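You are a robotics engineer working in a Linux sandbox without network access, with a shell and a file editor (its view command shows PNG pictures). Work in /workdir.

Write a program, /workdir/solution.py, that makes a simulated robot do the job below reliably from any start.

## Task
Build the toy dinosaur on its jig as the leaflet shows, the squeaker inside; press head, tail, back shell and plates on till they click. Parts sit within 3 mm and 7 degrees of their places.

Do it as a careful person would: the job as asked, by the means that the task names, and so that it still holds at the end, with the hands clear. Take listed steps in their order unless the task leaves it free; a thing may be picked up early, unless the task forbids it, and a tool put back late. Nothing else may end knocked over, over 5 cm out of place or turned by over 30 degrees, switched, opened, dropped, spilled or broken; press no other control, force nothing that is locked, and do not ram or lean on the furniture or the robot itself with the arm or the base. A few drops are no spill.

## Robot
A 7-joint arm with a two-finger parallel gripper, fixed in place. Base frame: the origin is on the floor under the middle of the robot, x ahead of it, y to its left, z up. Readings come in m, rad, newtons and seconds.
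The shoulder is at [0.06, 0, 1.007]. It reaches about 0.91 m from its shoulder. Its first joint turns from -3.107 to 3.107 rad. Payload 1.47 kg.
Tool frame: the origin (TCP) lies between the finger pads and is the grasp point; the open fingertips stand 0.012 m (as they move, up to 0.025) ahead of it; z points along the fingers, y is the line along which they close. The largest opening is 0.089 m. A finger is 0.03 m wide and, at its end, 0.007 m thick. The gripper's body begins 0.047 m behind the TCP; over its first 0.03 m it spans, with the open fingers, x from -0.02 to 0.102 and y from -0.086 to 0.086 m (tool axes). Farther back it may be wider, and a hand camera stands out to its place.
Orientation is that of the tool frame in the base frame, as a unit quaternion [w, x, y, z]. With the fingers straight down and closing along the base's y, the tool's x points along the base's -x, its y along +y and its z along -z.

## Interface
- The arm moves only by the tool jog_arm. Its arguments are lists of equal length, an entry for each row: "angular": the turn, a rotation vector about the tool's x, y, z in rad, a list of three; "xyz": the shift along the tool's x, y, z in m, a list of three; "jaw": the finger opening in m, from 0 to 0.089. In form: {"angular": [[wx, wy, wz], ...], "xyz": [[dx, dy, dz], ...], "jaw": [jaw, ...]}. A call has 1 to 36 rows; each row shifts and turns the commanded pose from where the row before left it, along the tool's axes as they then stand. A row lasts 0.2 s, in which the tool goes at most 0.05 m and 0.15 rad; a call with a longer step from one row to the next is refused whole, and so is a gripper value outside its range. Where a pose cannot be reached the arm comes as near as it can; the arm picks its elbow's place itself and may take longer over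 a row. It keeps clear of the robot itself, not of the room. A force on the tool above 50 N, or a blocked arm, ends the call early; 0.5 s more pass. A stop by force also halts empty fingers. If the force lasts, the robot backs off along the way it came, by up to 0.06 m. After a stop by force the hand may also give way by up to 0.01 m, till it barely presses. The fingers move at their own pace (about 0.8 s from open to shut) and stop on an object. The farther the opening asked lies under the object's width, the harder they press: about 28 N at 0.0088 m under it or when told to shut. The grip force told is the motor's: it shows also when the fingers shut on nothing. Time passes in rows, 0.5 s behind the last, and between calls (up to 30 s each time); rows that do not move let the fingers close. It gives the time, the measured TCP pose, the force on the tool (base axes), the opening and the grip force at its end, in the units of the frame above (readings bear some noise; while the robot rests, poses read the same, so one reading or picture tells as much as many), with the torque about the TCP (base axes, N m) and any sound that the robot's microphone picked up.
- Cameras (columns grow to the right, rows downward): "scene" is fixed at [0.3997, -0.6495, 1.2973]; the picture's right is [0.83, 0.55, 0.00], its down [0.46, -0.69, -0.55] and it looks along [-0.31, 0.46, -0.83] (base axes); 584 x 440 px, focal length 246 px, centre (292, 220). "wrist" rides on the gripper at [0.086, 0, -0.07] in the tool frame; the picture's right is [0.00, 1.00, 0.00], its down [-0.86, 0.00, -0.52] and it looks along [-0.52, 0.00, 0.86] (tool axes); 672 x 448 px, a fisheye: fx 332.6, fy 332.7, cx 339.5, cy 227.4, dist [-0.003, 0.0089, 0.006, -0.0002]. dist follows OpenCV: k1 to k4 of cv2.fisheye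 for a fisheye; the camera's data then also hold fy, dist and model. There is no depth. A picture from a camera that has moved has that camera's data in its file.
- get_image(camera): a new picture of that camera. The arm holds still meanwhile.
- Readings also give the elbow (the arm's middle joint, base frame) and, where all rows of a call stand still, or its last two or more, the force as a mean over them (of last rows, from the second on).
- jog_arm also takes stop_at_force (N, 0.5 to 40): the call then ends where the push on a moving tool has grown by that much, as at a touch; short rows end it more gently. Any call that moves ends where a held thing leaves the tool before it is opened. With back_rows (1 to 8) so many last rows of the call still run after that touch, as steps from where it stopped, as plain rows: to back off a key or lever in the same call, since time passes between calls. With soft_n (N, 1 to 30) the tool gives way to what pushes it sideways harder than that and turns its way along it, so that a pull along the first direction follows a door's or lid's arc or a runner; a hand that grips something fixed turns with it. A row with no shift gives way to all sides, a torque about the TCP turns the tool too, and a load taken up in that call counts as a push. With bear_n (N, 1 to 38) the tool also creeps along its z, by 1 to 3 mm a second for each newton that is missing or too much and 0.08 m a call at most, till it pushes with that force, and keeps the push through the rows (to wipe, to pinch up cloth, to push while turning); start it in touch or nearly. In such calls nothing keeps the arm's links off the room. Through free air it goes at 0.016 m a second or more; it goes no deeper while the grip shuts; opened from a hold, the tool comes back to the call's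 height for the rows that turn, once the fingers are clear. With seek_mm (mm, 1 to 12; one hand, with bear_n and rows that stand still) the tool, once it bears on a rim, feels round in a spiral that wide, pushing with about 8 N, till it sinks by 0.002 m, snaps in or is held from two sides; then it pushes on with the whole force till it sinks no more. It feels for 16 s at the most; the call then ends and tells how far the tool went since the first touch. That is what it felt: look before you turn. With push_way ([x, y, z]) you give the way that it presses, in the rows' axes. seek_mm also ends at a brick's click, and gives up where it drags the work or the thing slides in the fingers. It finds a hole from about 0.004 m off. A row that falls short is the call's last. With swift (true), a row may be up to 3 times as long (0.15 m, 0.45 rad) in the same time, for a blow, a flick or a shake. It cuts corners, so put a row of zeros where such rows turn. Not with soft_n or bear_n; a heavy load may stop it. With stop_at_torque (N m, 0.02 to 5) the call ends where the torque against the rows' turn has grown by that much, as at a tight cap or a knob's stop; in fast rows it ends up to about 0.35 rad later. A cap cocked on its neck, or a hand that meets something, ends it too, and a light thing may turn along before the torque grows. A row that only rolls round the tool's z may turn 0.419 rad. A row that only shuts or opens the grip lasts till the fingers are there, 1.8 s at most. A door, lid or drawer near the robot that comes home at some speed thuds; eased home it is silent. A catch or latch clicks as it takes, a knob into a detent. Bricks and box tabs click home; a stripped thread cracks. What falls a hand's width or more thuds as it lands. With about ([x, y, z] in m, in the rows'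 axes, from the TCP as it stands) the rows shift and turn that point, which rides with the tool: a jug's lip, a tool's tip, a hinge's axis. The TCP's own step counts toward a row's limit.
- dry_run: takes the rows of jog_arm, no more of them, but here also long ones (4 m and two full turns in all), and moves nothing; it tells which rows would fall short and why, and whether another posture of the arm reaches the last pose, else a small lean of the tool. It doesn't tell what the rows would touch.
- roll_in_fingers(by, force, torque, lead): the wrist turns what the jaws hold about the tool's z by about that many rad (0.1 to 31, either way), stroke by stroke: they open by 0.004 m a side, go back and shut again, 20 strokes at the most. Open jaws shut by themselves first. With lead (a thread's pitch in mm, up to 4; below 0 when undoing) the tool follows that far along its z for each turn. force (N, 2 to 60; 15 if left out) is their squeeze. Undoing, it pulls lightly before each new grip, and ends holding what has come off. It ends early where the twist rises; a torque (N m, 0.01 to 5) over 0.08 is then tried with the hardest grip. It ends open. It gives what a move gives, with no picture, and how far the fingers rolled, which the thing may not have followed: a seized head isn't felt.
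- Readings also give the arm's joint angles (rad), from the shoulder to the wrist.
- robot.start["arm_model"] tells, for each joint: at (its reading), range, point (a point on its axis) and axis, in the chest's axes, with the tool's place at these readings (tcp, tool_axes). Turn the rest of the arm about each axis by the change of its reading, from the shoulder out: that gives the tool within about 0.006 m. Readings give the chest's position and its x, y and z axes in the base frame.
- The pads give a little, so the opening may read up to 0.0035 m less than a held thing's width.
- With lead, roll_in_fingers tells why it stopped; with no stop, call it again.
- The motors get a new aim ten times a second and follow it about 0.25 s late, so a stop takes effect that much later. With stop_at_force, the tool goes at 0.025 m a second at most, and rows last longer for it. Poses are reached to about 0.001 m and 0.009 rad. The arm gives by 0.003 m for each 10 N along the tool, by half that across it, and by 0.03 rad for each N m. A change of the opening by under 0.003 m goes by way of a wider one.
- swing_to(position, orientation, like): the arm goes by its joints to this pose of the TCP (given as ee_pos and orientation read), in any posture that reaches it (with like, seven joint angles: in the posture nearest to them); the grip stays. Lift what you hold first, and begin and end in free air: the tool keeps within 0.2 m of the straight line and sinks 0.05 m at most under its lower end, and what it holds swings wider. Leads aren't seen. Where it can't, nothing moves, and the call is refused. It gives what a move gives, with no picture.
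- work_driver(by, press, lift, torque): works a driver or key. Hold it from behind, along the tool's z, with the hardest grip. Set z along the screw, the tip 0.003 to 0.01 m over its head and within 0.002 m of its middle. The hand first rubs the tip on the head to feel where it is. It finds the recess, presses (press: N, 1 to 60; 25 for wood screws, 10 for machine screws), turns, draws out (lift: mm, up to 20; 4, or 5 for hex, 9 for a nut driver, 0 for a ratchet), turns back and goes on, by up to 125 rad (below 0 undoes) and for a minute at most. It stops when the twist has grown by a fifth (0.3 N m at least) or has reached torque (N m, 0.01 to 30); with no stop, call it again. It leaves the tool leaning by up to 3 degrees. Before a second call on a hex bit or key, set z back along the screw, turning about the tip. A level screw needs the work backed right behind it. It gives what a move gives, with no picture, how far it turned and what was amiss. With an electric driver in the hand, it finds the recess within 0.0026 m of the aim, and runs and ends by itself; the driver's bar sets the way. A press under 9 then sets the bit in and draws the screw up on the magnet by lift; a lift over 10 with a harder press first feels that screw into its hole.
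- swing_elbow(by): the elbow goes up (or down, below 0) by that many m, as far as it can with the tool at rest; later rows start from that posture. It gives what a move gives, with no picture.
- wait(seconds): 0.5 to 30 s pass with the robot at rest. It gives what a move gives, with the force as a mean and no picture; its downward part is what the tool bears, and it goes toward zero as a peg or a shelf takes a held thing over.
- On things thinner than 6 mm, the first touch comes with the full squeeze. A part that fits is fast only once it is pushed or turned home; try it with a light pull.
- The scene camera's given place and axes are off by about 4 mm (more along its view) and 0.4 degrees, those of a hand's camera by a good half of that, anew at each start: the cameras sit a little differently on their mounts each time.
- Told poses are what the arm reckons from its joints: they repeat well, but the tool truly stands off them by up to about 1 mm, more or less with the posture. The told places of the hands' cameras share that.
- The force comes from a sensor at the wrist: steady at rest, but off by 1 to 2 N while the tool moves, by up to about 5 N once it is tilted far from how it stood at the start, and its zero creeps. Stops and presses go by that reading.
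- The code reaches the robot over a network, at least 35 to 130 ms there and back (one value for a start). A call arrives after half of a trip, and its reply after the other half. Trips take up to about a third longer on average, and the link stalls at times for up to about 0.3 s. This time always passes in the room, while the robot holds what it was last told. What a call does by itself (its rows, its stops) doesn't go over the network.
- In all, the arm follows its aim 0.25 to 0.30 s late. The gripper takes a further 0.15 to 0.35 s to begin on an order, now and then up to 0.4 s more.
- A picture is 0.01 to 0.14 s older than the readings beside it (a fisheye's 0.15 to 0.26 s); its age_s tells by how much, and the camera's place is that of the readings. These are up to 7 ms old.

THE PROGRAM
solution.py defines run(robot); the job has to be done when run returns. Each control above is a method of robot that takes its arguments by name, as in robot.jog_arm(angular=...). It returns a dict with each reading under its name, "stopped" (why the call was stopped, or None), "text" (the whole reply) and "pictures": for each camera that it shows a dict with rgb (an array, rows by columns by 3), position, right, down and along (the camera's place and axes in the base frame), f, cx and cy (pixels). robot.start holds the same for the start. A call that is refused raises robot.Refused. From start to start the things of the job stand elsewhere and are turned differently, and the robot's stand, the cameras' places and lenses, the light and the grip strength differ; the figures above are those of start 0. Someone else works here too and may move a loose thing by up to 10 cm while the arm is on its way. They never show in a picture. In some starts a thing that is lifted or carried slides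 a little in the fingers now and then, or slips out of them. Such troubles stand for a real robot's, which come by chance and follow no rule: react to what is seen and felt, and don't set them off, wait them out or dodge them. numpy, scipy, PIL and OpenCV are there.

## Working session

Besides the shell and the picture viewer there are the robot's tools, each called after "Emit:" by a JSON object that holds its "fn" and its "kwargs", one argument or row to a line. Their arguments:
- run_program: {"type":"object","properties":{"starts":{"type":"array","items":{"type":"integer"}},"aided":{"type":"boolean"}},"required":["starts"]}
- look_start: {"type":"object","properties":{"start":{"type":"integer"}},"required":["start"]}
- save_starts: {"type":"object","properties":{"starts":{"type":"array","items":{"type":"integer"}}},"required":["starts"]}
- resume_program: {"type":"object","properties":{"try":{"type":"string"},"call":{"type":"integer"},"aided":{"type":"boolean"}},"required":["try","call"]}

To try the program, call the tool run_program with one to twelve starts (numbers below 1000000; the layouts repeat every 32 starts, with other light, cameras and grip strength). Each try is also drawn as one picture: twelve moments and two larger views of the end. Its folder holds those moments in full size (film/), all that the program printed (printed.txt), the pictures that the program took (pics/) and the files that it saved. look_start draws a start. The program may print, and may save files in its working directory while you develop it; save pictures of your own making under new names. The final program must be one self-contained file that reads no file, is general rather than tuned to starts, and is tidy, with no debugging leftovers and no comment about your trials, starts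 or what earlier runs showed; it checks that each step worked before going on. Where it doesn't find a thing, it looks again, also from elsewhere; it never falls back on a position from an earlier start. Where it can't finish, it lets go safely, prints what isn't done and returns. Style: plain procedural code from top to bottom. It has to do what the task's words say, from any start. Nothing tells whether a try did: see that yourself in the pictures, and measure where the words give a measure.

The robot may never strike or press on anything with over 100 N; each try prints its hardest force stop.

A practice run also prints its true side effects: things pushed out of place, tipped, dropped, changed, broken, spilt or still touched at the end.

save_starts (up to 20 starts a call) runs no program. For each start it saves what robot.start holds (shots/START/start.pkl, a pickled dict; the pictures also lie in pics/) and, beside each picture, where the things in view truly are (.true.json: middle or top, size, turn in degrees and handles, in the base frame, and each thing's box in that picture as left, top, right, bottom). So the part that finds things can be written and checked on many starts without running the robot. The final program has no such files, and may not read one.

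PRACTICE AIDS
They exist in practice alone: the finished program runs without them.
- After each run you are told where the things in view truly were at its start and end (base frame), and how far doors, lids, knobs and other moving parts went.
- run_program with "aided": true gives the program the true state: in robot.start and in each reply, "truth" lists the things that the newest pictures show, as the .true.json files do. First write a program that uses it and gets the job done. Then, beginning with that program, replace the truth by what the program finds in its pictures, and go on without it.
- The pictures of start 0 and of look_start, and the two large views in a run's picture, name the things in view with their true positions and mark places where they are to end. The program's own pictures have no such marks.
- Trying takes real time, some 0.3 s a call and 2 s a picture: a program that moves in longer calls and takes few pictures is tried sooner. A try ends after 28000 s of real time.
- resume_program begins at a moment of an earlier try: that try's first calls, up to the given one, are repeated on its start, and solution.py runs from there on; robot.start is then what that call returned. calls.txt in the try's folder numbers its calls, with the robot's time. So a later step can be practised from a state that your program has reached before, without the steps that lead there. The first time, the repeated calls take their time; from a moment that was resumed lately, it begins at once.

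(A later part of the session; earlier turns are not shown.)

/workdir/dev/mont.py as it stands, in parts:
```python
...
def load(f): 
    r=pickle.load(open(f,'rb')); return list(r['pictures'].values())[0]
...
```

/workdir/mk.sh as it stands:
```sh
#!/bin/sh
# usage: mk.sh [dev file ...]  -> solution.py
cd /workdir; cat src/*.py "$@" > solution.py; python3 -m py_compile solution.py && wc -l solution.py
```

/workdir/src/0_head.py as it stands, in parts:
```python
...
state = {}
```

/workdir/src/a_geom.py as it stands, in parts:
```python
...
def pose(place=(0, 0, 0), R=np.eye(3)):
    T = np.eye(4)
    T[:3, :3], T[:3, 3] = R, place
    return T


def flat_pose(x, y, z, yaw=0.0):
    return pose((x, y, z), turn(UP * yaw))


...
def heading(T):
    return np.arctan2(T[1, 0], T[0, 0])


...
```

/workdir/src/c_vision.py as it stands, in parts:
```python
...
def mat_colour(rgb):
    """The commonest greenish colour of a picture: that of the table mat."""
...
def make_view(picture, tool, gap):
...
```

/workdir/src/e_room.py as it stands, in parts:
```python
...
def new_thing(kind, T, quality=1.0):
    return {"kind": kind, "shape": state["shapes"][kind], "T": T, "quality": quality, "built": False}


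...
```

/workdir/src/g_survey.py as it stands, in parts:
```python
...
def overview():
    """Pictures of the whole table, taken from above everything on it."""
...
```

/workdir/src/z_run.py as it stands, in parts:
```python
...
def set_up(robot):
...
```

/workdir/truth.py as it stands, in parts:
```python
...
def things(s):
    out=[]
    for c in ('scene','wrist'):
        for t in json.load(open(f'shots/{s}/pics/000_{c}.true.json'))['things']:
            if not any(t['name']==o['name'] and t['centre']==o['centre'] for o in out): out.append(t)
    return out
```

```bash
cd /workdir; cat src/e_room.py src/f_motion.py src/g_survey.py src/z_run.py
```

```text
# ---------------------------------------------------------------- the room: what is where, and what is free

def new_thing(kind, T, quality=1.0):
    return {"kind": kind, "shape": state["shapes"][kind], "T": T, "quality": quality, "built": False}


def things(*kinds, but=()):
    return [thing for thing in state["things"]
            if (not kinds or thing["kind"] in kinds) and not any(thing is other for other in but)]


def members(group):
    return [(thing["shape"], thing["T"]) for thing in group]


def middle_of(thing):
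    return carry(thing["T"], thing["shape"]["middle"])


def floor_under(points):
    """The height of the flat top (table, jig, tray or board) under each point."""
    heights = np.full(len(points), state["table_height"])
    for thing in things(*FLAT_TOPS):
        local = carry(inverse(thing["T"]), points) / MM
        for a, b, y, top in FLAT_TOPS[thing["kind"]]:
            inside = (np.abs(local[:, 0]) < a) & (np.abs(local[:, 1] - y) < b)
            heights[inside] = np.maximum(heights[inside], thing["T"][2, 3] + top * MM)
    return heights


def beyond_table(points):
    """How far each point lies past the table's far edge or its sides, where walls may stand."""
    local = carry(inverse(state["table"]), points)
    return np.maximum(local[:, 0] - state["table_size"][0], np.abs(local[:, 1]) - state["table_size"][1])


def map_points(cell=CELL, count=MAP_CELLS, middle=(0, 0), z=0.0):
    steps = (np.arange(count) - count / 2 + 0.5) * cell
    x, y = np.meshgrid(steps + middle[0], steps + middle[1], indexing="ij")
    return np.dstack([x, y, np.full_like(x, z)])


def map_cells(points):
    return tuple(np.clip(points[:, :2] / CELL + MAP_CELLS / 2, 0, MAP_CELLS - 1).astype(int).T)


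def skyline(but=()):
    """A map of the heights that the arm has to stay above while it travels."""
    heights = state["walls"].copy()
    for thing in things(but=but):
        points = carry(thing["T"], thing["shape"]["skin"])
        np.maximum.at(heights, map_cells(points), points[:, 2].astype(np.float32))
    return cv2.dilate(heights, cv2.getStructuringElement(cv2.MORPH_ELLIPSE, (7, 7))) + 0.015


def hand_cloud(gap):
    """Points all over the hand and what it holds, in the tool frame."""
    points = np.vstack([np.stack(np.meshgrid(*[np.linspace(a, b, int((b - a) / 0.025) + 2) for a, b in zip(low, high)]), -1).reshape(-1, 3)
                        for low, high in hand_boxes(gap)])
    return np.vstack([points, points * [1, -1, 1]])


def arm_cloud(T, elbow, wrist):
    """Points round the forearm and the wrist."""
    spine = np.vstack([np.linspace(elbow, wrist, 10), np.linspace(wrist, T[:3, 3] - HAND_LENGTH * T[:3, 2], 3)])
    rays = unit(np.array([(x, y, z) for x in (-1, 0, 1) for y in (-1, 0, 1) for z in (-1, 0)], float))
    return (spine[:, None] + 0.065 * rays).reshape(-1, 3)


def headroom(sky, cloud, T, elbow, wrist):
    """How far the hand's points and the arm stay above the skyline."""
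    points = np.vstack([carry(T, cloud), arm_cloud(T, elbow, wrist)])
    return np.min(points[:, 2] - sky[map_cells(points)])


def surroundings(point, but=()):
    """The surface points of all things near a point, each with the extra distance to keep from it."""
    clouds = [np.zeros((0, 4))]
    for thing in things(but=but):
        if np.linalg.norm(middle_of(thing) - point) < thing["shape"]["radius"] + 0.35:
            points = carry(thing["T"], thing["shape"]["skin"])
            clouds.append(np.column_stack([points, np.full(len(points), 0.008 if thing["kind"] == "leaflet" else 0.0)]))
    cloud = np.vstack(clouds)
    low = (cloud[:, 2] < point[2] - 0.06) | ((cloud[:, 2] < point[2]) & (np.linalg.norm(cloud[:, :3] - point, axis=1) > 0.2))
    return cloud[~low]


def box_distances(points, boxes):
    """Signed distances (boxes by points) of tool-frame points from the hand's boxes and their mirror images."""
    points = np.column_stack([points[:, 0], np.abs(points[:, 1]), points[:, 2]]).astype(np.float32)
    outside = np.maximum(boxes[:, :1].astype(np.float32) - points, points - boxes[:, 1:].astype(np.float32))
    return np.linalg.norm(np.maximum(outside, 0), axis=2) + np.minimum(outside.max(2), 0)


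def clearance(T, gap, cloud):
    """The least distance between the hand and the surroundings; the parts behind the fingers count as larger."""
    boxes = hand_boxes(gap)
    extra = np.where(np.arange(len(boxes)) < 2, 0.0, 0.003)
    corners = np.stack([boxes[:, [i, j, k], [0, 1, 2]] for i in (0, 1) for j in (0, 1) for k in (0, 1)], 1).reshape(-1, 3)
    corners = carry(T, np.vstack([corners, corners * [1, -1, 1]]))
    least = np.min(corners[:, 2] - floor_under(corners) - np.tile(np.repeat(extra, 8), 2))
    local = carry(inverse(T), cloud[:, :3])
    for group in (slice(0, 3), slice(3, None)):
        low, high = boxes[group, 0].min(0) - 0.015, boxes[group, 1].max(0) + 0.015
        near = np.all((local < high) & (local > [low[0], -high[1], low[2]]), 1)
        if near.any():
            least = min(least, np.min(box_distances(local[near], boxes[group]) - extra[group, None] - cloud[near, 3]))
    return least


# ---------------------------------------------------------------- moving

def note(reply):
    w, x, y, z = reply["orientation"]
    state["tool"] = pose(reply["ee_pos"], Rotation.from_quat([x, y, z, w]).as_matrix())
    state["gap"], state["joints"] = reply["finger_gap"], np.array(reply["joint angles"])
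    return reply


def between(a, b, share):
    return pose(a[:3, 3] + share * (b[:3, 3] - a[:3, 3]), a[:3, :3] @ turn(share * turn_vector(inverse(a) @ b)))


def jog(poses, **options):
    """Leads the tool through these poses, a row for each."""
    steps = [inverse(a) @ b for a, b in zip([state["tool"]] + poses, poses)]
    return note(state["robot"].jog_arm(angular=[turn_vector(step).tolist() for step in steps],
                                       xyz=[step[:3, 3].tolist() for step in steps],
                                       jaw=[float(state["jaw"])] * len(steps), **options))


def slide(T, stride=0.025, rest=0, **options):
    """Takes the tool straight to a pose, at most a stride in each row."""
    start = state["tool"]
    far, wide = np.linalg.norm(T[:3, 3] - start[:3, 3]), np.linalg.norm(turn_vector(inverse(start) @ T))
    rows = int(np.clip(np.ceil(max(far / stride, wide / 0.08)), 1, 36 - rest))
    return jog([between(start, T, (i + 1) / rows) for i in range(rows)] + [T] * rest, **options)


def set_jaw(opening):
    state["jaw"] = np.clip(opening, 0, WIDE_OPEN)
    return jog([state["tool"]])


def swing(T, joints):
    """Goes to a pose by the joints or, where the robot refuses that, by rows along the same way."""
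    x, y, z, w = Rotation.from_matrix(T[:3, :3]).as_quat().tolist()
    try:
        reply = note(state["robot"].swing_to(position=T[:3, 3].tolist(), orientation=[w, x, y, z], like=joints.tolist()))
    except state["robot"].Refused:
        rows = int(np.abs(joints - state["joints"]).sum() / 0.05) + 2
        way = [arm_at(passing)[0] for passing in np.linspace(state["joints"], joints, rows)[1:]] + [T]
        for first in range(0, len(way), 36):
            reply = jog(way[first:first + 36])
            if reply["stopped"]:
                break
    return not reply["stopped"] and miss(T) < 0.004


def miss(T):
    """How far the tool is from a pose, a radian counting as 0.1 m."""
    return np.linalg.norm(state["tool"][:3, 3] - T[:3, 3]) + 0.1 * np.linalg.norm(turn_vector(inverse(state["tool"]) @ T))


def take_view():
    note(state["robot"].wait(seconds=0.5))
    return make_view(state["robot"].get_image(camera="wrist")["pictures"]["wrist"], state["tool"], state["gap"])


def downward(azimuth):
    """The tool's axes with the fingers straight down and the camera toward this azimuth."""
    return turn(UP * azimuth) @ np.diag([1.0, -1.0, -1.0])


def bearing(point):
    return np.arctan2(point[1] - state["shoulder"][1], point[0] - state["shoulder"][0])


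def aimed_at(point, distance, R):
    """The tool pose with these axes whose camera looks at the point from this far."""
    camera = pose(R=R) @ state["mount"]
    return pose(point - distance * camera[:3, 2] - camera[:3, 3], R)


def posture_cost(posture):
    """Larger for postures near full reach, near a joint's end or with the wrist straight or over."""
    joints = posture["joints"]
    return (2 * ramp(-posture["spare"], -0.02, -0.002) + 2 * ramp(abs(joints[6]), 2.5, 3.0)
            + 2 * ramp(-abs(joints[5]), -0.35, -0.1) * ramp(abs(np.sin(joints[4])), 0.05, 0.3) + ramp(abs(joints[4]), 1.2, 2.5)
            + ramp(-joints[1], 0.55, 0.9))


def nearest_posture(T, joints):
    return min(postures(T), key=lambda posture: np.abs(posture["joints"] - joints).sum(), default=None)


def carried_cloud():
    cloud, held = hand_cloud(state["gap"]), state["held"]
    return cloud if held is None else np.vstack([cloud, carry(held["in_hand"], held["shape"]["skin"][::4])])


def way_is_free(sky, cloud, a, b):
    for joints in np.linspace(a, b, int(np.abs(b - a).max() / 0.04) + 2):
        T, elbow, wrist = arm_at(joints)
        if headroom(sky, cloud, T, elbow, wrist) < -0.003 or np.linalg.norm((T[:3, 3] - state["shoulder"])[:2]) < 0.17:
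            return False
    return True


def route(sky, cloud, start, goal):
    """The lowest free way from one posture to another, as the postures to pass; None if there is none."""
    def raised(joints, lift, reach):
        T = arm_at(joints)[0]
        out = (T[:3, 3] - state["shoulder"]) * [1, 1, 0]
        for inward in np.linalg.norm(out) - min(reach, np.linalg.norm(out)) + np.array([0, 0.02, 0.05, 0.1]):
            posture = nearest_posture(shifted(T, lift * UP - inward * unit(out)), joints)
            if posture:
                return posture["joints"]
        return joints

    if way_is_free(sky, cloud, start, goal):
        return [goal]
    for lift, reach in ((0.03, 1), (0.06, 1), (0.05, 0.6), (0.1, 1), (0.1, 0.5), (0.16, 1), (0.16, 0.42), (0.3, 0.4)):
        a, b = raised(start, lift, reach), raised(goal, lift, reach)
        for stops in ([a, goal], [b, goal], [a, b, goal]):
            if all(way_is_free(sky, cloud, *leg) for leg in zip([start] + stops, stops)):
                return stops
    return None


def travel(T, joints):
    """Takes the tool through free air to a pose in a given posture. Tells whether it got there."""
    sky, cloud = skyline(but=[state["held"]]), carried_cloud()
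    lack = -headroom(sky, cloud, *arm_at(state["joints"]))
    if lack > 0.002:
        slide(shifted(state["tool"], UP * min(lack + 0.004, 0.12)))
    stops = route(sky, cloud, state["joints"], joints)
    for stop in stops or []:
        pieces = int(np.abs(stop - state["joints"])[:6].max() / 1.1) + 1
        for passing in np.linspace(state["joints"], stop, pieces + 1)[1:]:
            if not swing(T if np.allclose(passing, joints) else arm_at(passing)[0], passing):
                return False
    return stops is not None


def look_at(point, earlier=(), distance=0.2, tilts=(0, 0.35, 0.7, 0.95), azimuth=None):
    """Takes a picture of a point from a free place nearby, from another side than the earlier views saw it."""
    sky, cloud, out = skyline(but=[state["held"]]), carried_cloud(), bearing(point)
    screens = [carry(thing["T"], thing["shape"]["triangles"]) for thing in things("leaflet")]
    options = []
    for tilt in tilts:
        for side in out + 0.5 * np.arange(-5, 6):
            R = turn(tilt * np.array([np.sin(out), -np.cos(out), 0])) @ downward(side)
            along = R @ state["mount"][:3, 2]
            alike = sum(6 * ramp(-np.arccos(np.clip(along @ unit(point - camera_of(view)[:3, 3]), -1, 1)), -0.6, 0) for view in earlier)
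            aside = 0 if azimuth is None else 2 * abs(wrap(side - azimuth))
            for farther in (0, 0.04, 0.09) if along[2] < -0.6 else ():
                T = aimed_at(point, distance + farther, R)
                options += [(alike + aside + 2 * abs(tilt) + 30 * farther + posture_cost(posture)
                             + 0.4 * np.abs(posture["joints"] - state["joints"]).max(), T, posture) for posture in postures(T)]
    tries = 0
    for cost, T, posture in sorted(options, key=lambda option: option[0]):
        eye = carry(T, state["mount"][:3, 3])
        if headroom(sky, cloud, T, posture["elbow"], posture["wrist"]) > 0 and not any(hidden(point[None], eye, screen)[0] for screen in screens):
            if travel(T, posture["joints"]):
                return take_view()
            tries += 1
            if tries == 6:
                break
    return None


# ---------------------------------------------------------------- finding things

def seen_from_above(views, name, grid):
    """For each view, a colour map laid onto a grid of points, and where the view shows those points."""
    layers, shown = [], []
    for view in views:
        uv = pixels(view, grid)
        layers.append(sample(view["maps"][name], uv))
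        shown.append(sample(view["open"], uv) > 0.99)
    return np.array(layers), np.array(shown)


def find_table(views):
    """Fits a rectangle to the mat; its x points away from the robot."""
    grid = map_points(z=state["table_height"])
    layers, shown = seen_from_above(views, "mat", grid)
    mat = ((layers * shown).sum(0) > 0.5 * np.maximum(shown.sum(0), 1)).astype(np.uint8)
    count, labels = cv2.connectedComponents(cv2.morphologyEx(mat, cv2.MORPH_OPEN, np.ones((3, 3))))
    if count < 2:
        return False
    sizes = np.bincount(labels.ravel())[1:]
    points = grid[np.isin(labels, 1 + np.flatnonzero(sizes > 0.15 * sizes.max()))]
    (x, y), size, angle = cv2.minAreaRect(points[:, :2].astype(np.float32))
    yaw = np.radians(angle) + (np.pi / 2 if size[0] > size[1] else 0)
    yaw += np.pi if np.cos(yaw - bearing((x, y))) < 0 else 0
    state.update(table=flat_pose(x, y, state["table_height"], yaw), table_size=np.sort(size) / 2)
    walled = beyond_table(grid.reshape(-1, 3)).reshape(grid.shape[:2]) > -0.005
    state["walls"] = np.where(walled, 3.0, state["table_height"]).astype(np.float32)
    return True


def overlook(azimuth, tilt):
    """The tool's pose and posture for a view over the table from high up, near the robot."""
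    out = np.array([np.cos(azimuth), np.sin(azimuth), 0])
    place = state["shoulder"] + 0.42 * out + UP * (0.36 - SHOULDER_HEIGHT)
    T = pose(place, turn(tilt * np.cross(out, UP)) @ downward(azimuth))
    return T, min(postures(T), key=lambda posture: abs(posture["joints"][4]))["joints"]


def overview():
    """Pictures of the whole table, taken from above everything on it."""
    slide(shifted(state["tool"], UP * max(0.0, state["table_height"] + 0.36 - state["tool"][2, 3])))
    swing(*overlook(0.6 * bearing(state["tool"][:3, 3]), 0.75))
    views = [take_view()]
    find_table(views)
    middle = bearing(state["table"][:3, 3])
    way = 1 if bearing(state["tool"][:3, 3]) < middle else -1
    for offset, tilt in ((-0.85, 0.65), (-0.3, 0.85), (0.3, 0.5), (0.85, 0.7)):
        swing(*overlook(middle + way * offset, tilt))
        views.append(take_view())
    find_table(views)
    return views


# ---------------------------------------------------------------- the job

def set_up(robot):
    note(robot.start)
    picture = robot.start["pictures"]["wrist"]
    state.update(robot=robot, jaw=WIDE_OPEN, mount_fix=np.eye(4), mat=None, calibrated=False, shapes=build_shapes(),
                 arm={name: np.array(value) for name, value in robot.start["arm_model"].items()}, things=[], held=None,
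                 chest=np.array(robot.start["chest position"]), mount=inverse(state["tool"]) @ told_camera(picture))
    state["shoulder"] = state["chest"] + state["arm"]["point"][0]
    state["table_height"] = state["shoulder"][2] - SHOULDER_HEIGHT
```

```bash
cd /workdir; cat dev/vt.py dev/xd.py dev/x3.py; cat truth.py
```

```text
import numpy as np, cv2, pickle, glob, sys, time
from scipy.spatial.transform import Rotation
from scipy import ndimage
from scipy.optimize import least_squares
np.set_printoptions(precision=4,suppress=True,linewidth=200)
for f in sorted(glob.glob('/workdir/src/*.py')): exec(compile(open(f).read(),f,'exec'))
state.update(mount_fix=np.eye(4),mat=None,calibrated=False)
SH=build_shapes()
def loadview(f):
    r=pickle.load(open(f,'rb')); return make_view(r['pictures']['wrist'],pose(*r['pose']) if 'pose' in r else np.eye(4),r.get('gap',0.089))
def overlay(view,items,z=4,pad=12,box=None,match=None):
    lines=[contour(s,T,view,[o for o in items if o[1] is not T],spacing=2.0) for s,T in items]
    uv=np.vstack([l['uv'] for l in lines])
    if box is None:
        c=(uv.min(0)+uv.max(0))/2; h=(uv.max(0)-uv.min(0))/2+pad
    else: c=(uv.min(0)+uv.max(0))/2 if len(uv) else np.array([336,224]); h=np.array(box)/2
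    lo=np.round(c-h); W,H=(2*h*z).astype(int)
    M=np.float32([[z,0,-lo[0]*z],[0,z,-lo[1]*z]])
    im=cv2.warpAffine(view['rgb'],M,(W,H),flags=cv2.INTER_CUBIC)
    for l in lines:
        for p,o in zip((l['uv']-lo)*z,l['outline']): cv2.circle(im,(int(round(p[0])),int(round(p[1]))),1,(255,255,0) if o else (255,0,255),-1)
    return im[::-1,::-1]
def mont(ims,cols,out='/workdir/pics/a.png'):
    H=max(i.shape[0] for i in ims);W=max(i.shape[1] for i in ims)
    ims=[np.pad(i,((0,H-i.shape[0]),(0,W-i.shape[1]),(0,0))) for i in ims]
    while len(ims)%cols: ims.append(np.zeros_like(ims[0]))
    cv2.imwrite(out,np.vstack([np.hstack(ims[i:i+cols]) for i in range(0,len(ims),cols)])[:,:,::-1])

import pickle, json, time
np.set_printoptions(precision=2,suppress=True,linewidth=200)
KIND={'figure jig':'jig','cream belly shell':'belly','dinosaur leg':'leg','black squeaker':'squeaker','dinosaur head':'head','dinosaur tail':'tail','teal back shell':'back','small red back plate':'small plate','medium red back plate':'medium plate','large red back plate':'large plate','white parts board':'board','tray of dinosaur shells':'tray','dinosaur leaflet':'leaflet'}
LOG={'views':[],'truth':[]}
_take=take_view
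def take_view():
    note(state["robot"].wait(seconds=0.5))
    r=state["robot"].get_image(camera="wrist")
    LOG['views'].append({'picture':r['pictures']['wrist'],'tool':state['tool'],'gap':state['gap'],'joints':state['joints'],'tag':LOG.get('tag')})
    for t in r.get('truth',[]):
        if not any(t['name']==o['name'] and np.linalg.norm(np.subtract(t['centre'],o['centre']))<0.003 for o in LOG['truth']): LOG['truth'].append(t)
    return make_view(r["pictures"]["wrist"], state["tool"], state["gap"])
def truth_things(truth):
    out=[]
    for t in truth:
        k=KIND[t['name']]; yaw=np.radians(t['yaw'])+(np.pi if k in('jig','belly','head') else 0); sh=state['shapes'][k]
        T=flat_pose(t['centre'][0],t['centre'][1],t['foot_top_z'][0],yaw)@pose(-sh['middle']*[1,1,0])
        if k=='leaflet': T=flat_pose(t['centre'][0],t['centre'][1],0.74,yaw)@pose((0,-0.0965,0))
        out.append(new_thing(k,T))
    return out
def run(robot):
    set_up(robot); state['mat']=mat_colour(robot.start['pictures']['wrist']['rgb']); LOG['truth']=list(robot.start['truth'])
    LOG['start']={k:v for k,v in robot.start.items()}
    LOG['tag']='over'; views=overview(); print('table',state['table'][:3,3],np.degrees(heading(state['table'])),state['table_size'],state['joints'])
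    state['things']=truth_things(LOG['truth']); print(len(state['things']),[ (t['kind'],t['T'][:3,3],round(np.degrees(heading(t['T'])))) for t in things('leaflet')])
    J=things('jig')[0]['T'][:3,3]; seen=[]; LOG['tag']='jig'
    for k in range(4):
        t0=time.time(); v=look_at(J,seen,0.22,tilts=(0,) if k<3 else (0.6,-0.4,0.35)); print('jig view',v is not None,state['joints'],round(time.time()-t0,1))
        if v: seen.append(v)
    parts=[t for t in state['things'] if t['kind'] not in ('jig','tray','board','leaflet')]
    raw=[t for t in LOG['truth'] if KIND[t['name']] not in ('jig','tray','board','leaflet')]
    rng=np.random.default_rng(int(abs(J[0]*1e5+J[1]*1e4)))
    score=[(t.get('tilt',0)>10)*3+(np.hypot(t['centre'][0]-.06,t['centre'][1])>0.8)*1+(t['name']=='cream belly shell')*1.5+rng.random()*1.2 for t in raw]
    for i in np.argsort(score)[::-1][:4]:
        seen=[]; LOG['tag']=('part',raw[i]['name'],raw[i]['centre'])
        for k in range(2):
            v=look_at(np.array(raw[i]['centre']),seen); print(raw[i]['name'],v is not None,state['joints'],np.round(lean(state['tool']@np.diag([1,-1,-1,1.])),2))
            if v: seen.append(v)
    pickle.dump(LOG,open('log.pkl','wb'))
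import json,pickle,numpy as np
def things(s):
    out=[]
    for c in ('scene','wrist'):
        for t in json.load(open(f'shots/{s}/pics/000_{c}.true.json'))['things']:
            if not any(t['name']==o['name'] and t['centre']==o['centre'] for o in out): out.append(t)
    return out
```

```bash
cd /workdir; ls runs; cat runs/015_start33/printed.txt | head -30; python3 -c "
import pickle
L=pickle.load(open('runs/015_start33/log.pkl','rb'))
print(L['start'].keys())
for t in L['truth']: print(t)
print(len(L['views']), L['views'][0]['picture'].keys())
"; ls -la runs/015_start33 runs/015_start33/pics | head -40; cat shots/1/pics/000_scene.true.json | head -60
```

```text
002_start1
004_start22
005_start2
006_start12
007_start12
008_start12
009_start12
010_start12
011_start12
012_start33
012_start36
013_start47
014_start36
015_start33
015_start36
table [0.68 0.34 0.74] 45.00000000000001 [0.42 0.6 ] [-0.34 -0.7  -0.01  2.56 -0.01  0.58  0.  ]
17 []
jig view True [ 0.4   0.31  0.02  1.97 -0.01  0.87 -0.95] 2.7
jig view True [ 0.35  0.34 -0.    1.93  0.    0.88  0.47] 2.7
jig view True [ 0.35  0.23 -0.03  2.08  0.01  0.83  1.94] 2.3
jig view True [ 0.39 -0.02 -0.05  2.61  0.07  0.2   2.4 ] 2.0
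medium red back plate True [-0.21  0.98  0.01  0.9  -0.01  1.25  2.48] 0.0
medium red back plate True [-0.19  0.67 -0.    1.57  0.    0.56  0.  ] 0.34
dinosaur leg True [ 0.09  0.7  -0.    1.49 -0.01  0.6   0.01] 0.35
dinosaur leg True [ 0.07  0.66 -0.01  1.57  0.03  0.56  1.45] 0.35
cream belly shell True [ 1.15  0.4   0.01  1.82 -0.    0.92  1.47] 0.0
cream belly shell True [ 1.17  0.45  0.03  1.74 -0.02  0.95  0.01] 0.0
large red back plate True [ 0.04  0.92 -0.02  0.95  0.02  1.27  1.97] 0.0
large red back plate True [ 0.04  0.58  0.02  1.64 -0.01  0.56  0.01] 0.35
dict_keys(['stopped', 'text', 'time_s', 'ee_pos', 'orientation', 'force', 'wrist_torque', 'finger_gap', 'finger_force', 'joint angles', 'elbow', 'chest position', 'chest axes', 'truth', 'pictures', 'arm_model'])
{'name': 'figure jig', 'centre': [0.534, 0.187, 0.75], 'size': [0.19, 0.11, 0.02], 'yaw': -45.0, 'tilt': 0, 'foot_top_z': [0.74, 0.76]}
{'name': 'cream belly shell', 'centre': [0.263, 0.519, 0.763], 'size': [0.126, 0.059, 0.038], 'yaw': -177.0, 'tilt': 6, 'foot_top_z': [0.738, 0.788]}
{'name': 'dinosaur leg', 'centre': [0.63, 0.322, 0.754], 'size': [0.024, 0.024, 0.028], 'yaw': 19.0, 'tilt': 0, 'foot_top_z': [0.74, 0.768]}
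{'name': 'dinosaur leg', 'centre': [0.758, 0.219, 0.754], 'size': [0.024, 0.024, 0.028], 'yaw': 110.0, 'tilt': 0, 'foot_top_z': [0.74, 0.768]}
{'name': 'dinosaur leg', 'centre': [0.472, 0.118, 0.754], 'size': [0.024, 0.024, 0.028], 'yaw': 139.0, 'tilt': 0, 'foot_top_z': [0.74, 0.768]}
{'name': 'dinosaur leg', 'centre': [0.785, 0.064, 0.757], 'size': [0.024, 0.024, 0.028], 'yaw': -125.0, 'tilt': 18, 'foot_top_z': [0.739, 0.774]}
{'name': 'black squeaker', 'centre': [0.48, 0.023, 0.752], 'size': [0.026, 0.026, 0.025], 'yaw': 19.0, 'tilt': 0, 'foot_top_z': [0.74, 0.765]}
{'name': 'dinosaur head', 'centre': [0.359, 0.44, 0.759], 'size': [0.092, 0.028, 0.03], 'yaw': -18.0, 'tilt': 0, 'foot_top_z': [0.744, 0.774]}
{'name': 'dinosaur tail', 'centre': [0.452, 0.33, 0.759], 'size': [0.097, 0.019, 0.03], 'yaw': -88.0, 'tilt': 0, 'foot_top_z': [0.744, 0.774]}
{'name': 'teal back shell', 'centre': [0.284, 0.234, 0.761], 'size': [0.128, 0.059, 0.042], 'yaw': 105.0, 'tilt': 0, 'foot_top_z': [0.74, 0.782]}
{'name': 'medium red back plate', 'centre': [0.626, 0.379, 0.758], 'size': [0.019, 0.01, 0.036], 'yaw': -176.0, 'tilt': 0, 'foot_top_z': [0.74, 0.776]}
{'name': 'large red back plate', 'centre': [0.757, 0.036, 0.769], 'size': [0.022, 0.01, 0.043], 'yaw': -44.0, 'tilt': 0, 'foot_top_z': [0.748, 0.791]}
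{'name': 'medium red back plate', 'centre': [0.761, -0.134, 0.745], 'size': [0.019, 0.01, 0.036], 'yaw': 45.0, 'tilt': 90, 'foot_top_z': [0.74, 0.75]}
{'name': 'tray of dinosaur shells', 'centre': [0.355, 0.388, 0.747], 'size': [0.31, 0.19, 0.014], 'yaw': -46.0, 'tilt': 0, 'foot_top_z': [0.74, 0.754]}
{'name': 'small red back plate', 'centre': [0.658, 0.127, 0.754], 'size': [0.016, 0.01, 0.029], 'yaw': -113.0, 'tilt': 0, 'foot_top_z': [0.74, 0.769]}
{'name': 'small red back plate', 'centre': [0.885, -0.057, 0.754], 'size': [0.016, 0.01, 0.029], 'yaw': 46.0, 'tilt': 0, 'foot_top_z': [0.74, 0.769]}
{'name': 'white parts board', 'centre': [0.717, -0.006, 0.749], 'size': [0.2, 0.17, 0.018], 'yaw': -44.0, 'tilt': 0, 'foot_top_z': [0.74, 0.758]}
{'name': 'dinosaur leaflet', 'centre': [0.785, 0.435, 0.873], 'size': [0.42, 0.193, 0.265], 'yaw': -39.0, 'tilt': 0, 'foot_top_z': [0.74, 1.005]}
17 dict_keys(['position', 'right', 'down', 'along', 'f', 'cx', 'cy', 'fy', 'dist', 'model', 'age_s', 'rgb'])
runs/015_start33:
total 18000
drwxr-xr-x  4 agent agent     4096 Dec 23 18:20 .
drwxr-xr-x 17 agent agent     4096 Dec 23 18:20 ..
-rw-r--r--  1 agent agent      960 Jan  1  1970 calls.txt
drwxr-xr-x  2 agent agent     4096 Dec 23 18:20 film
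-rw-r--r--  1 agent agent  1309434 Jan  1  1970 film.png
-rw-r--r--  1 agent agent 17046152 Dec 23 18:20 log.pkl
drwxr-xr-x  2 agent agent     4096 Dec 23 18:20 pics
-rw-r--r--  1 agent agent      927 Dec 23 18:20 printed.txt
-rw-r--r--  1 agent agent    48591 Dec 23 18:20 solution.py

runs/015_start33/pics:
total 6980
drwxr-xr-x 2 agent agent   4096 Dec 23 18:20 .
drwxr-xr-x 4 agent agent   4096 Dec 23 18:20 ..
-rw-r--r-- 1 agent agent    197 Jan  1  1970 000_scene.json
-rw-r--r-- 1 agent agent 411900 Jan  1  1970 000_scene.png
-rw-r--r-- 1 agent agent    269 Jan  1  1970 000_wrist.json
-rw-r--r-- 1 agent agent 381536 Jan  1  1970 000_wrist.png
-rw-r--r-- 1 agent agent    276 Jan  1  1970 005_wrist.json
-rw-r--r-- 1 agent agent 371954 Jan  1  1970 005_wrist.png
-rw-r--r-- 1 agent agent    274 Jan  1  1970 009_wrist.json
-rw-r--r-- 1 agent agent 391083 Jan  1  1970 009_wrist.png
-rw-r--r-- 1 agent agent    274 Jan  1  1970 012_wrist.json
-rw-r--r-- 1 agent agent 367869 Jan  1  1970 012_wrist.png
-rw-r--r-- 1 agent agent    275 Jan  1  1970 016_wrist.json
-rw-r--r-- 1 agent agent 382221 Jan  1  1970 016_wrist.png
-rw-r--r-- 1 agent agent    278 Jan  1  1970 019_wrist.json
-rw-r--r-- 1 agent agent 365863 Jan  1  1970 019_wrist.png
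-rw-r--r-- 1 agent agent    278 Jan  1  1970 023_wrist.json
-rw-r--r-- 1 agent agent 379925 Jan  1  1970 023_wrist.png
-rw-r--r-- 1 agent agent    273 Jan  1  1970 027_wrist.json
-rw-r--r-- 1 agent agent 369049 Jan  1  1970 027_wrist.png
-rw-r--r-- 1 agent agent    273 Jan  1  1970 030_wrist.json
-rw-r--r-- 1 agent agent 377063 Jan  1  1970 030_wrist.png
-rw-r--r-- 1 agent agent    273 Jan  1  1970 034_wrist.json
-rw-r--r-- 1 agent agent 366747 Jan  1  1970 034_wrist.png
-rw-r--r-- 1 agent agent    274 Jan  1  1970 039_wrist.json
-rw-r--r-- 1 agent agent 338829 Jan  1  1970 039_wrist.png
{"time_s": 0.0, "things": [{"name": "figure jig", "centre": [0.534, 0.187, 0.75], "size": [0.19, 0.11, 0.02], "yaw": -45.0, "tilt": 0, "foot_top_z": [0.74, 0.76], "box": [347, 190, 394, 238]}, {"name": "cream belly shell", "centre": [0.263, 0.52, 0.763], "size": [0.126, 0.059, 0.038], "yaw": -177.0, "tilt": 6, "foot_top_z": [0.738, 0.788], "box": [293, 294, 337, 356]}, {"name": "dinosaur leg", "centre": [0.63, 0.322, 0.754], "size": [0.024, 0.024, 0.028], "yaw": 19.0, "tilt": 0, "foot_top_z": [0.74, 0.768], "box": [317, 196, 324, 207]}, {"name": "dinosaur leg", "centre": [0.758, 0.219, 0.754], "size": [0.024, 0.024, 0.028], "yaw": 110.0, "tilt": 0, "foot_top_z": [0.74, 0.768], "box": [327, 170, 334, 180]}, {"name": "dinosaur leg", "centre": [0.472, 0.118, 0.754], "size": [0.024, 0.024, 0.028], "yaw": 139.0, "tilt": 0, "foot_top_z": [0.74, 0.768], "box": [398, 211, 408, 223]}, {"name": "dinosaur leg", "centre": [0.785, 0.064, 0.757], "size": [0.024, 0.024, 0.028], "yaw": -125.0, "tilt": 18, "foot_top_z": [0.739, 0.774], "box": [359, 158, 366, 167]}, {"name": "black squeaker", "centre": [0.48, 0.023, 0.752], "size": [0.026, 0.026, 0.025], "yaw": 19.0, "tilt": 0, "foot_top_z": [0.74, 0.765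], "box": [420, 203, 432, 214]}, {"name": "dinosaur head", "centre": [0.359, 0.44, 0.759], "size": [0.092, 0.028, 0.03], "yaw": -18.0, "tilt": 0, "foot_top_z": [0.744, 0.774], "box": [320, 263, 334, 298]}, {"name": "dinosaur tail", "centre": [0.452, 0.33, 0.759], "size": [0.097, 0.019, 0.03], "yaw": -88.0, "tilt": 0, "foot_top_z": [0.744, 0.774], "box": [330, 231, 362, 250]}, {"name": "teal back shell", "centre": [0.284, 0.234, 0.761], "size": [0.128, 0.059, 0.042], "yaw": 105.0, "tilt": 0, "foot_top_z": [0.74, 0.782], "box": [394, 260, 436, 297]}, {"name": "medium red back plate", "centre": [0.626, 0.379, 0.758], "size": [0.019, 0.01, 0.036], "yaw": -176.0, "tilt": 0, "foot_top_z": [0.74, 0.776], "box": [302, 201, 308, 211]}, {"name": "medium red back plate", "centre": [0.761, -0.133, 0.745], "size": [0.019, 0.01, 0.036], "yaw": 45.0, "tilt": 90, "foot_top_z": [0.74, 0.75]}, {"name": "tray of dinosaur shells", "centre": [0.355, 0.389, 0.747], "size": [0.31, 0.19, 0.014], "yaw": -46.0, "tilt": 0, "foot_top_z": [0.74, 0.754], "box": [287, 225, 393, 347]}]}
```

```bash
cd /workdir; cat > dev/xd.py <<'EOF'

import pickle, json, time
np.set_printoptions(precision=2,suppress=True,linewidth=200)
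KIND={'figure jig':'jig','cream belly shell':'belly','dinosaur leg':'leg','black squeaker':'squeaker','dinosaur head':'head','dinosaur tail':'tail','teal back shell':'back','small red back plate':'small plate','medium red back plate':'medium plate','large red back plate':'large plate','white parts board':'board','tray of dinosaur shells':'tray','dinosaur leaflet':'leaflet'}
LOG={'views':[],'truth':[]}
_note=note
def gather(r):
    for t in r.get('truth',[]) or []:
        if not any(t['name']==o['name'] and np.linalg.norm(np.subtract(t['centre'],o['centre']))<0.003 for o in LOG['truth']): LOG['truth'].append(t)
def note(r):
    gather(r); return _note(r)
def take_view():
    note(state["robot"].wait(seconds=0.5))
    r=state["robot"].get_image(camera="wrist"); gather(r)
    LOG['views'].append({'picture':r['pictures']['wrist'],'tool':state['tool'],'gap':state['gap'],'joints':state['joints'],'tag':LOG.get('tag')})
    return make_view(r["pictures"]["wrist"], state["tool"], state["gap"])
def truth_things(truth):
    out=[]
    for t in truth:
        k=KIND[t['name']]; yaw=np.radians(t['yaw'])+(np.pi if k in('jig','belly','head') else 0); sh=state['shapes'][k]
        T=flat_pose(t['centre'][0],t['centre'][1],t['foot_top_z'][0],yaw)@pose(-sh['middle']*[1,1,0])
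        if k=='leaflet': T=flat_pose(t['centre'][0],t['centre'][1],0.74,yaw)@pose((0,-0.0965,0))
        out.append(new_thing(k,T))
    return out
EOF
cat > dev/x5.py <<'EOF'
def run(robot):
    set_up(robot); state['mat']=mat_colour(robot.start['pictures']['wrist']['rgb']); gather(robot.start)
    LOG['start']={k:v for k,v in robot.start.items()}
    LOG['tag']='over'; views=overview(); print('table',state['table'][:3,3],np.degrees(heading(state['table'])),state['table_size'],state['joints'])
    note(robot.wait(seconds=0.5))
    print(len(LOG['truth']),[t for t in LOG['truth'] if 'leaflet' in t['name']])
    pickle.dump(LOG,open('log.pkl','wb'))
EOF
./mk.sh dev/xd.py dev/x5.py; python3 - <<'EOF'
import sys; sys.path.insert(0,'/workdir')
from truth import *
for s in range(32):
    T=things(s); print(s,len(T),[(t['centre'],t['yaw']) for t in T if 'leaflet' in t['name']])
EOF
```

```text
976 solution.py
0 16 []
1 13 []
2 16 []
3 16 []
4 16 []
5 16 []
6 16 []
7 16 []
8 14 []
9 16 [([0.709, 0.538, 0.873], -49.0)]
10 16 []
11 16 []
12 16 []
13 16 []
14 16 []
15 15 []
16 16 []
17 16 []
18 16 []
19 16 []
20 15 []
21 16 []
22 16 [([0.765, -0.073, 0.873], -93.0)]
23 16 [([0.765, -0.083, 0.873], -82.0)]
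24 16 []
25 16 []
26 15 []
27 15 []
28 16 []
29 16 []
30 16 []
31 15 []
```

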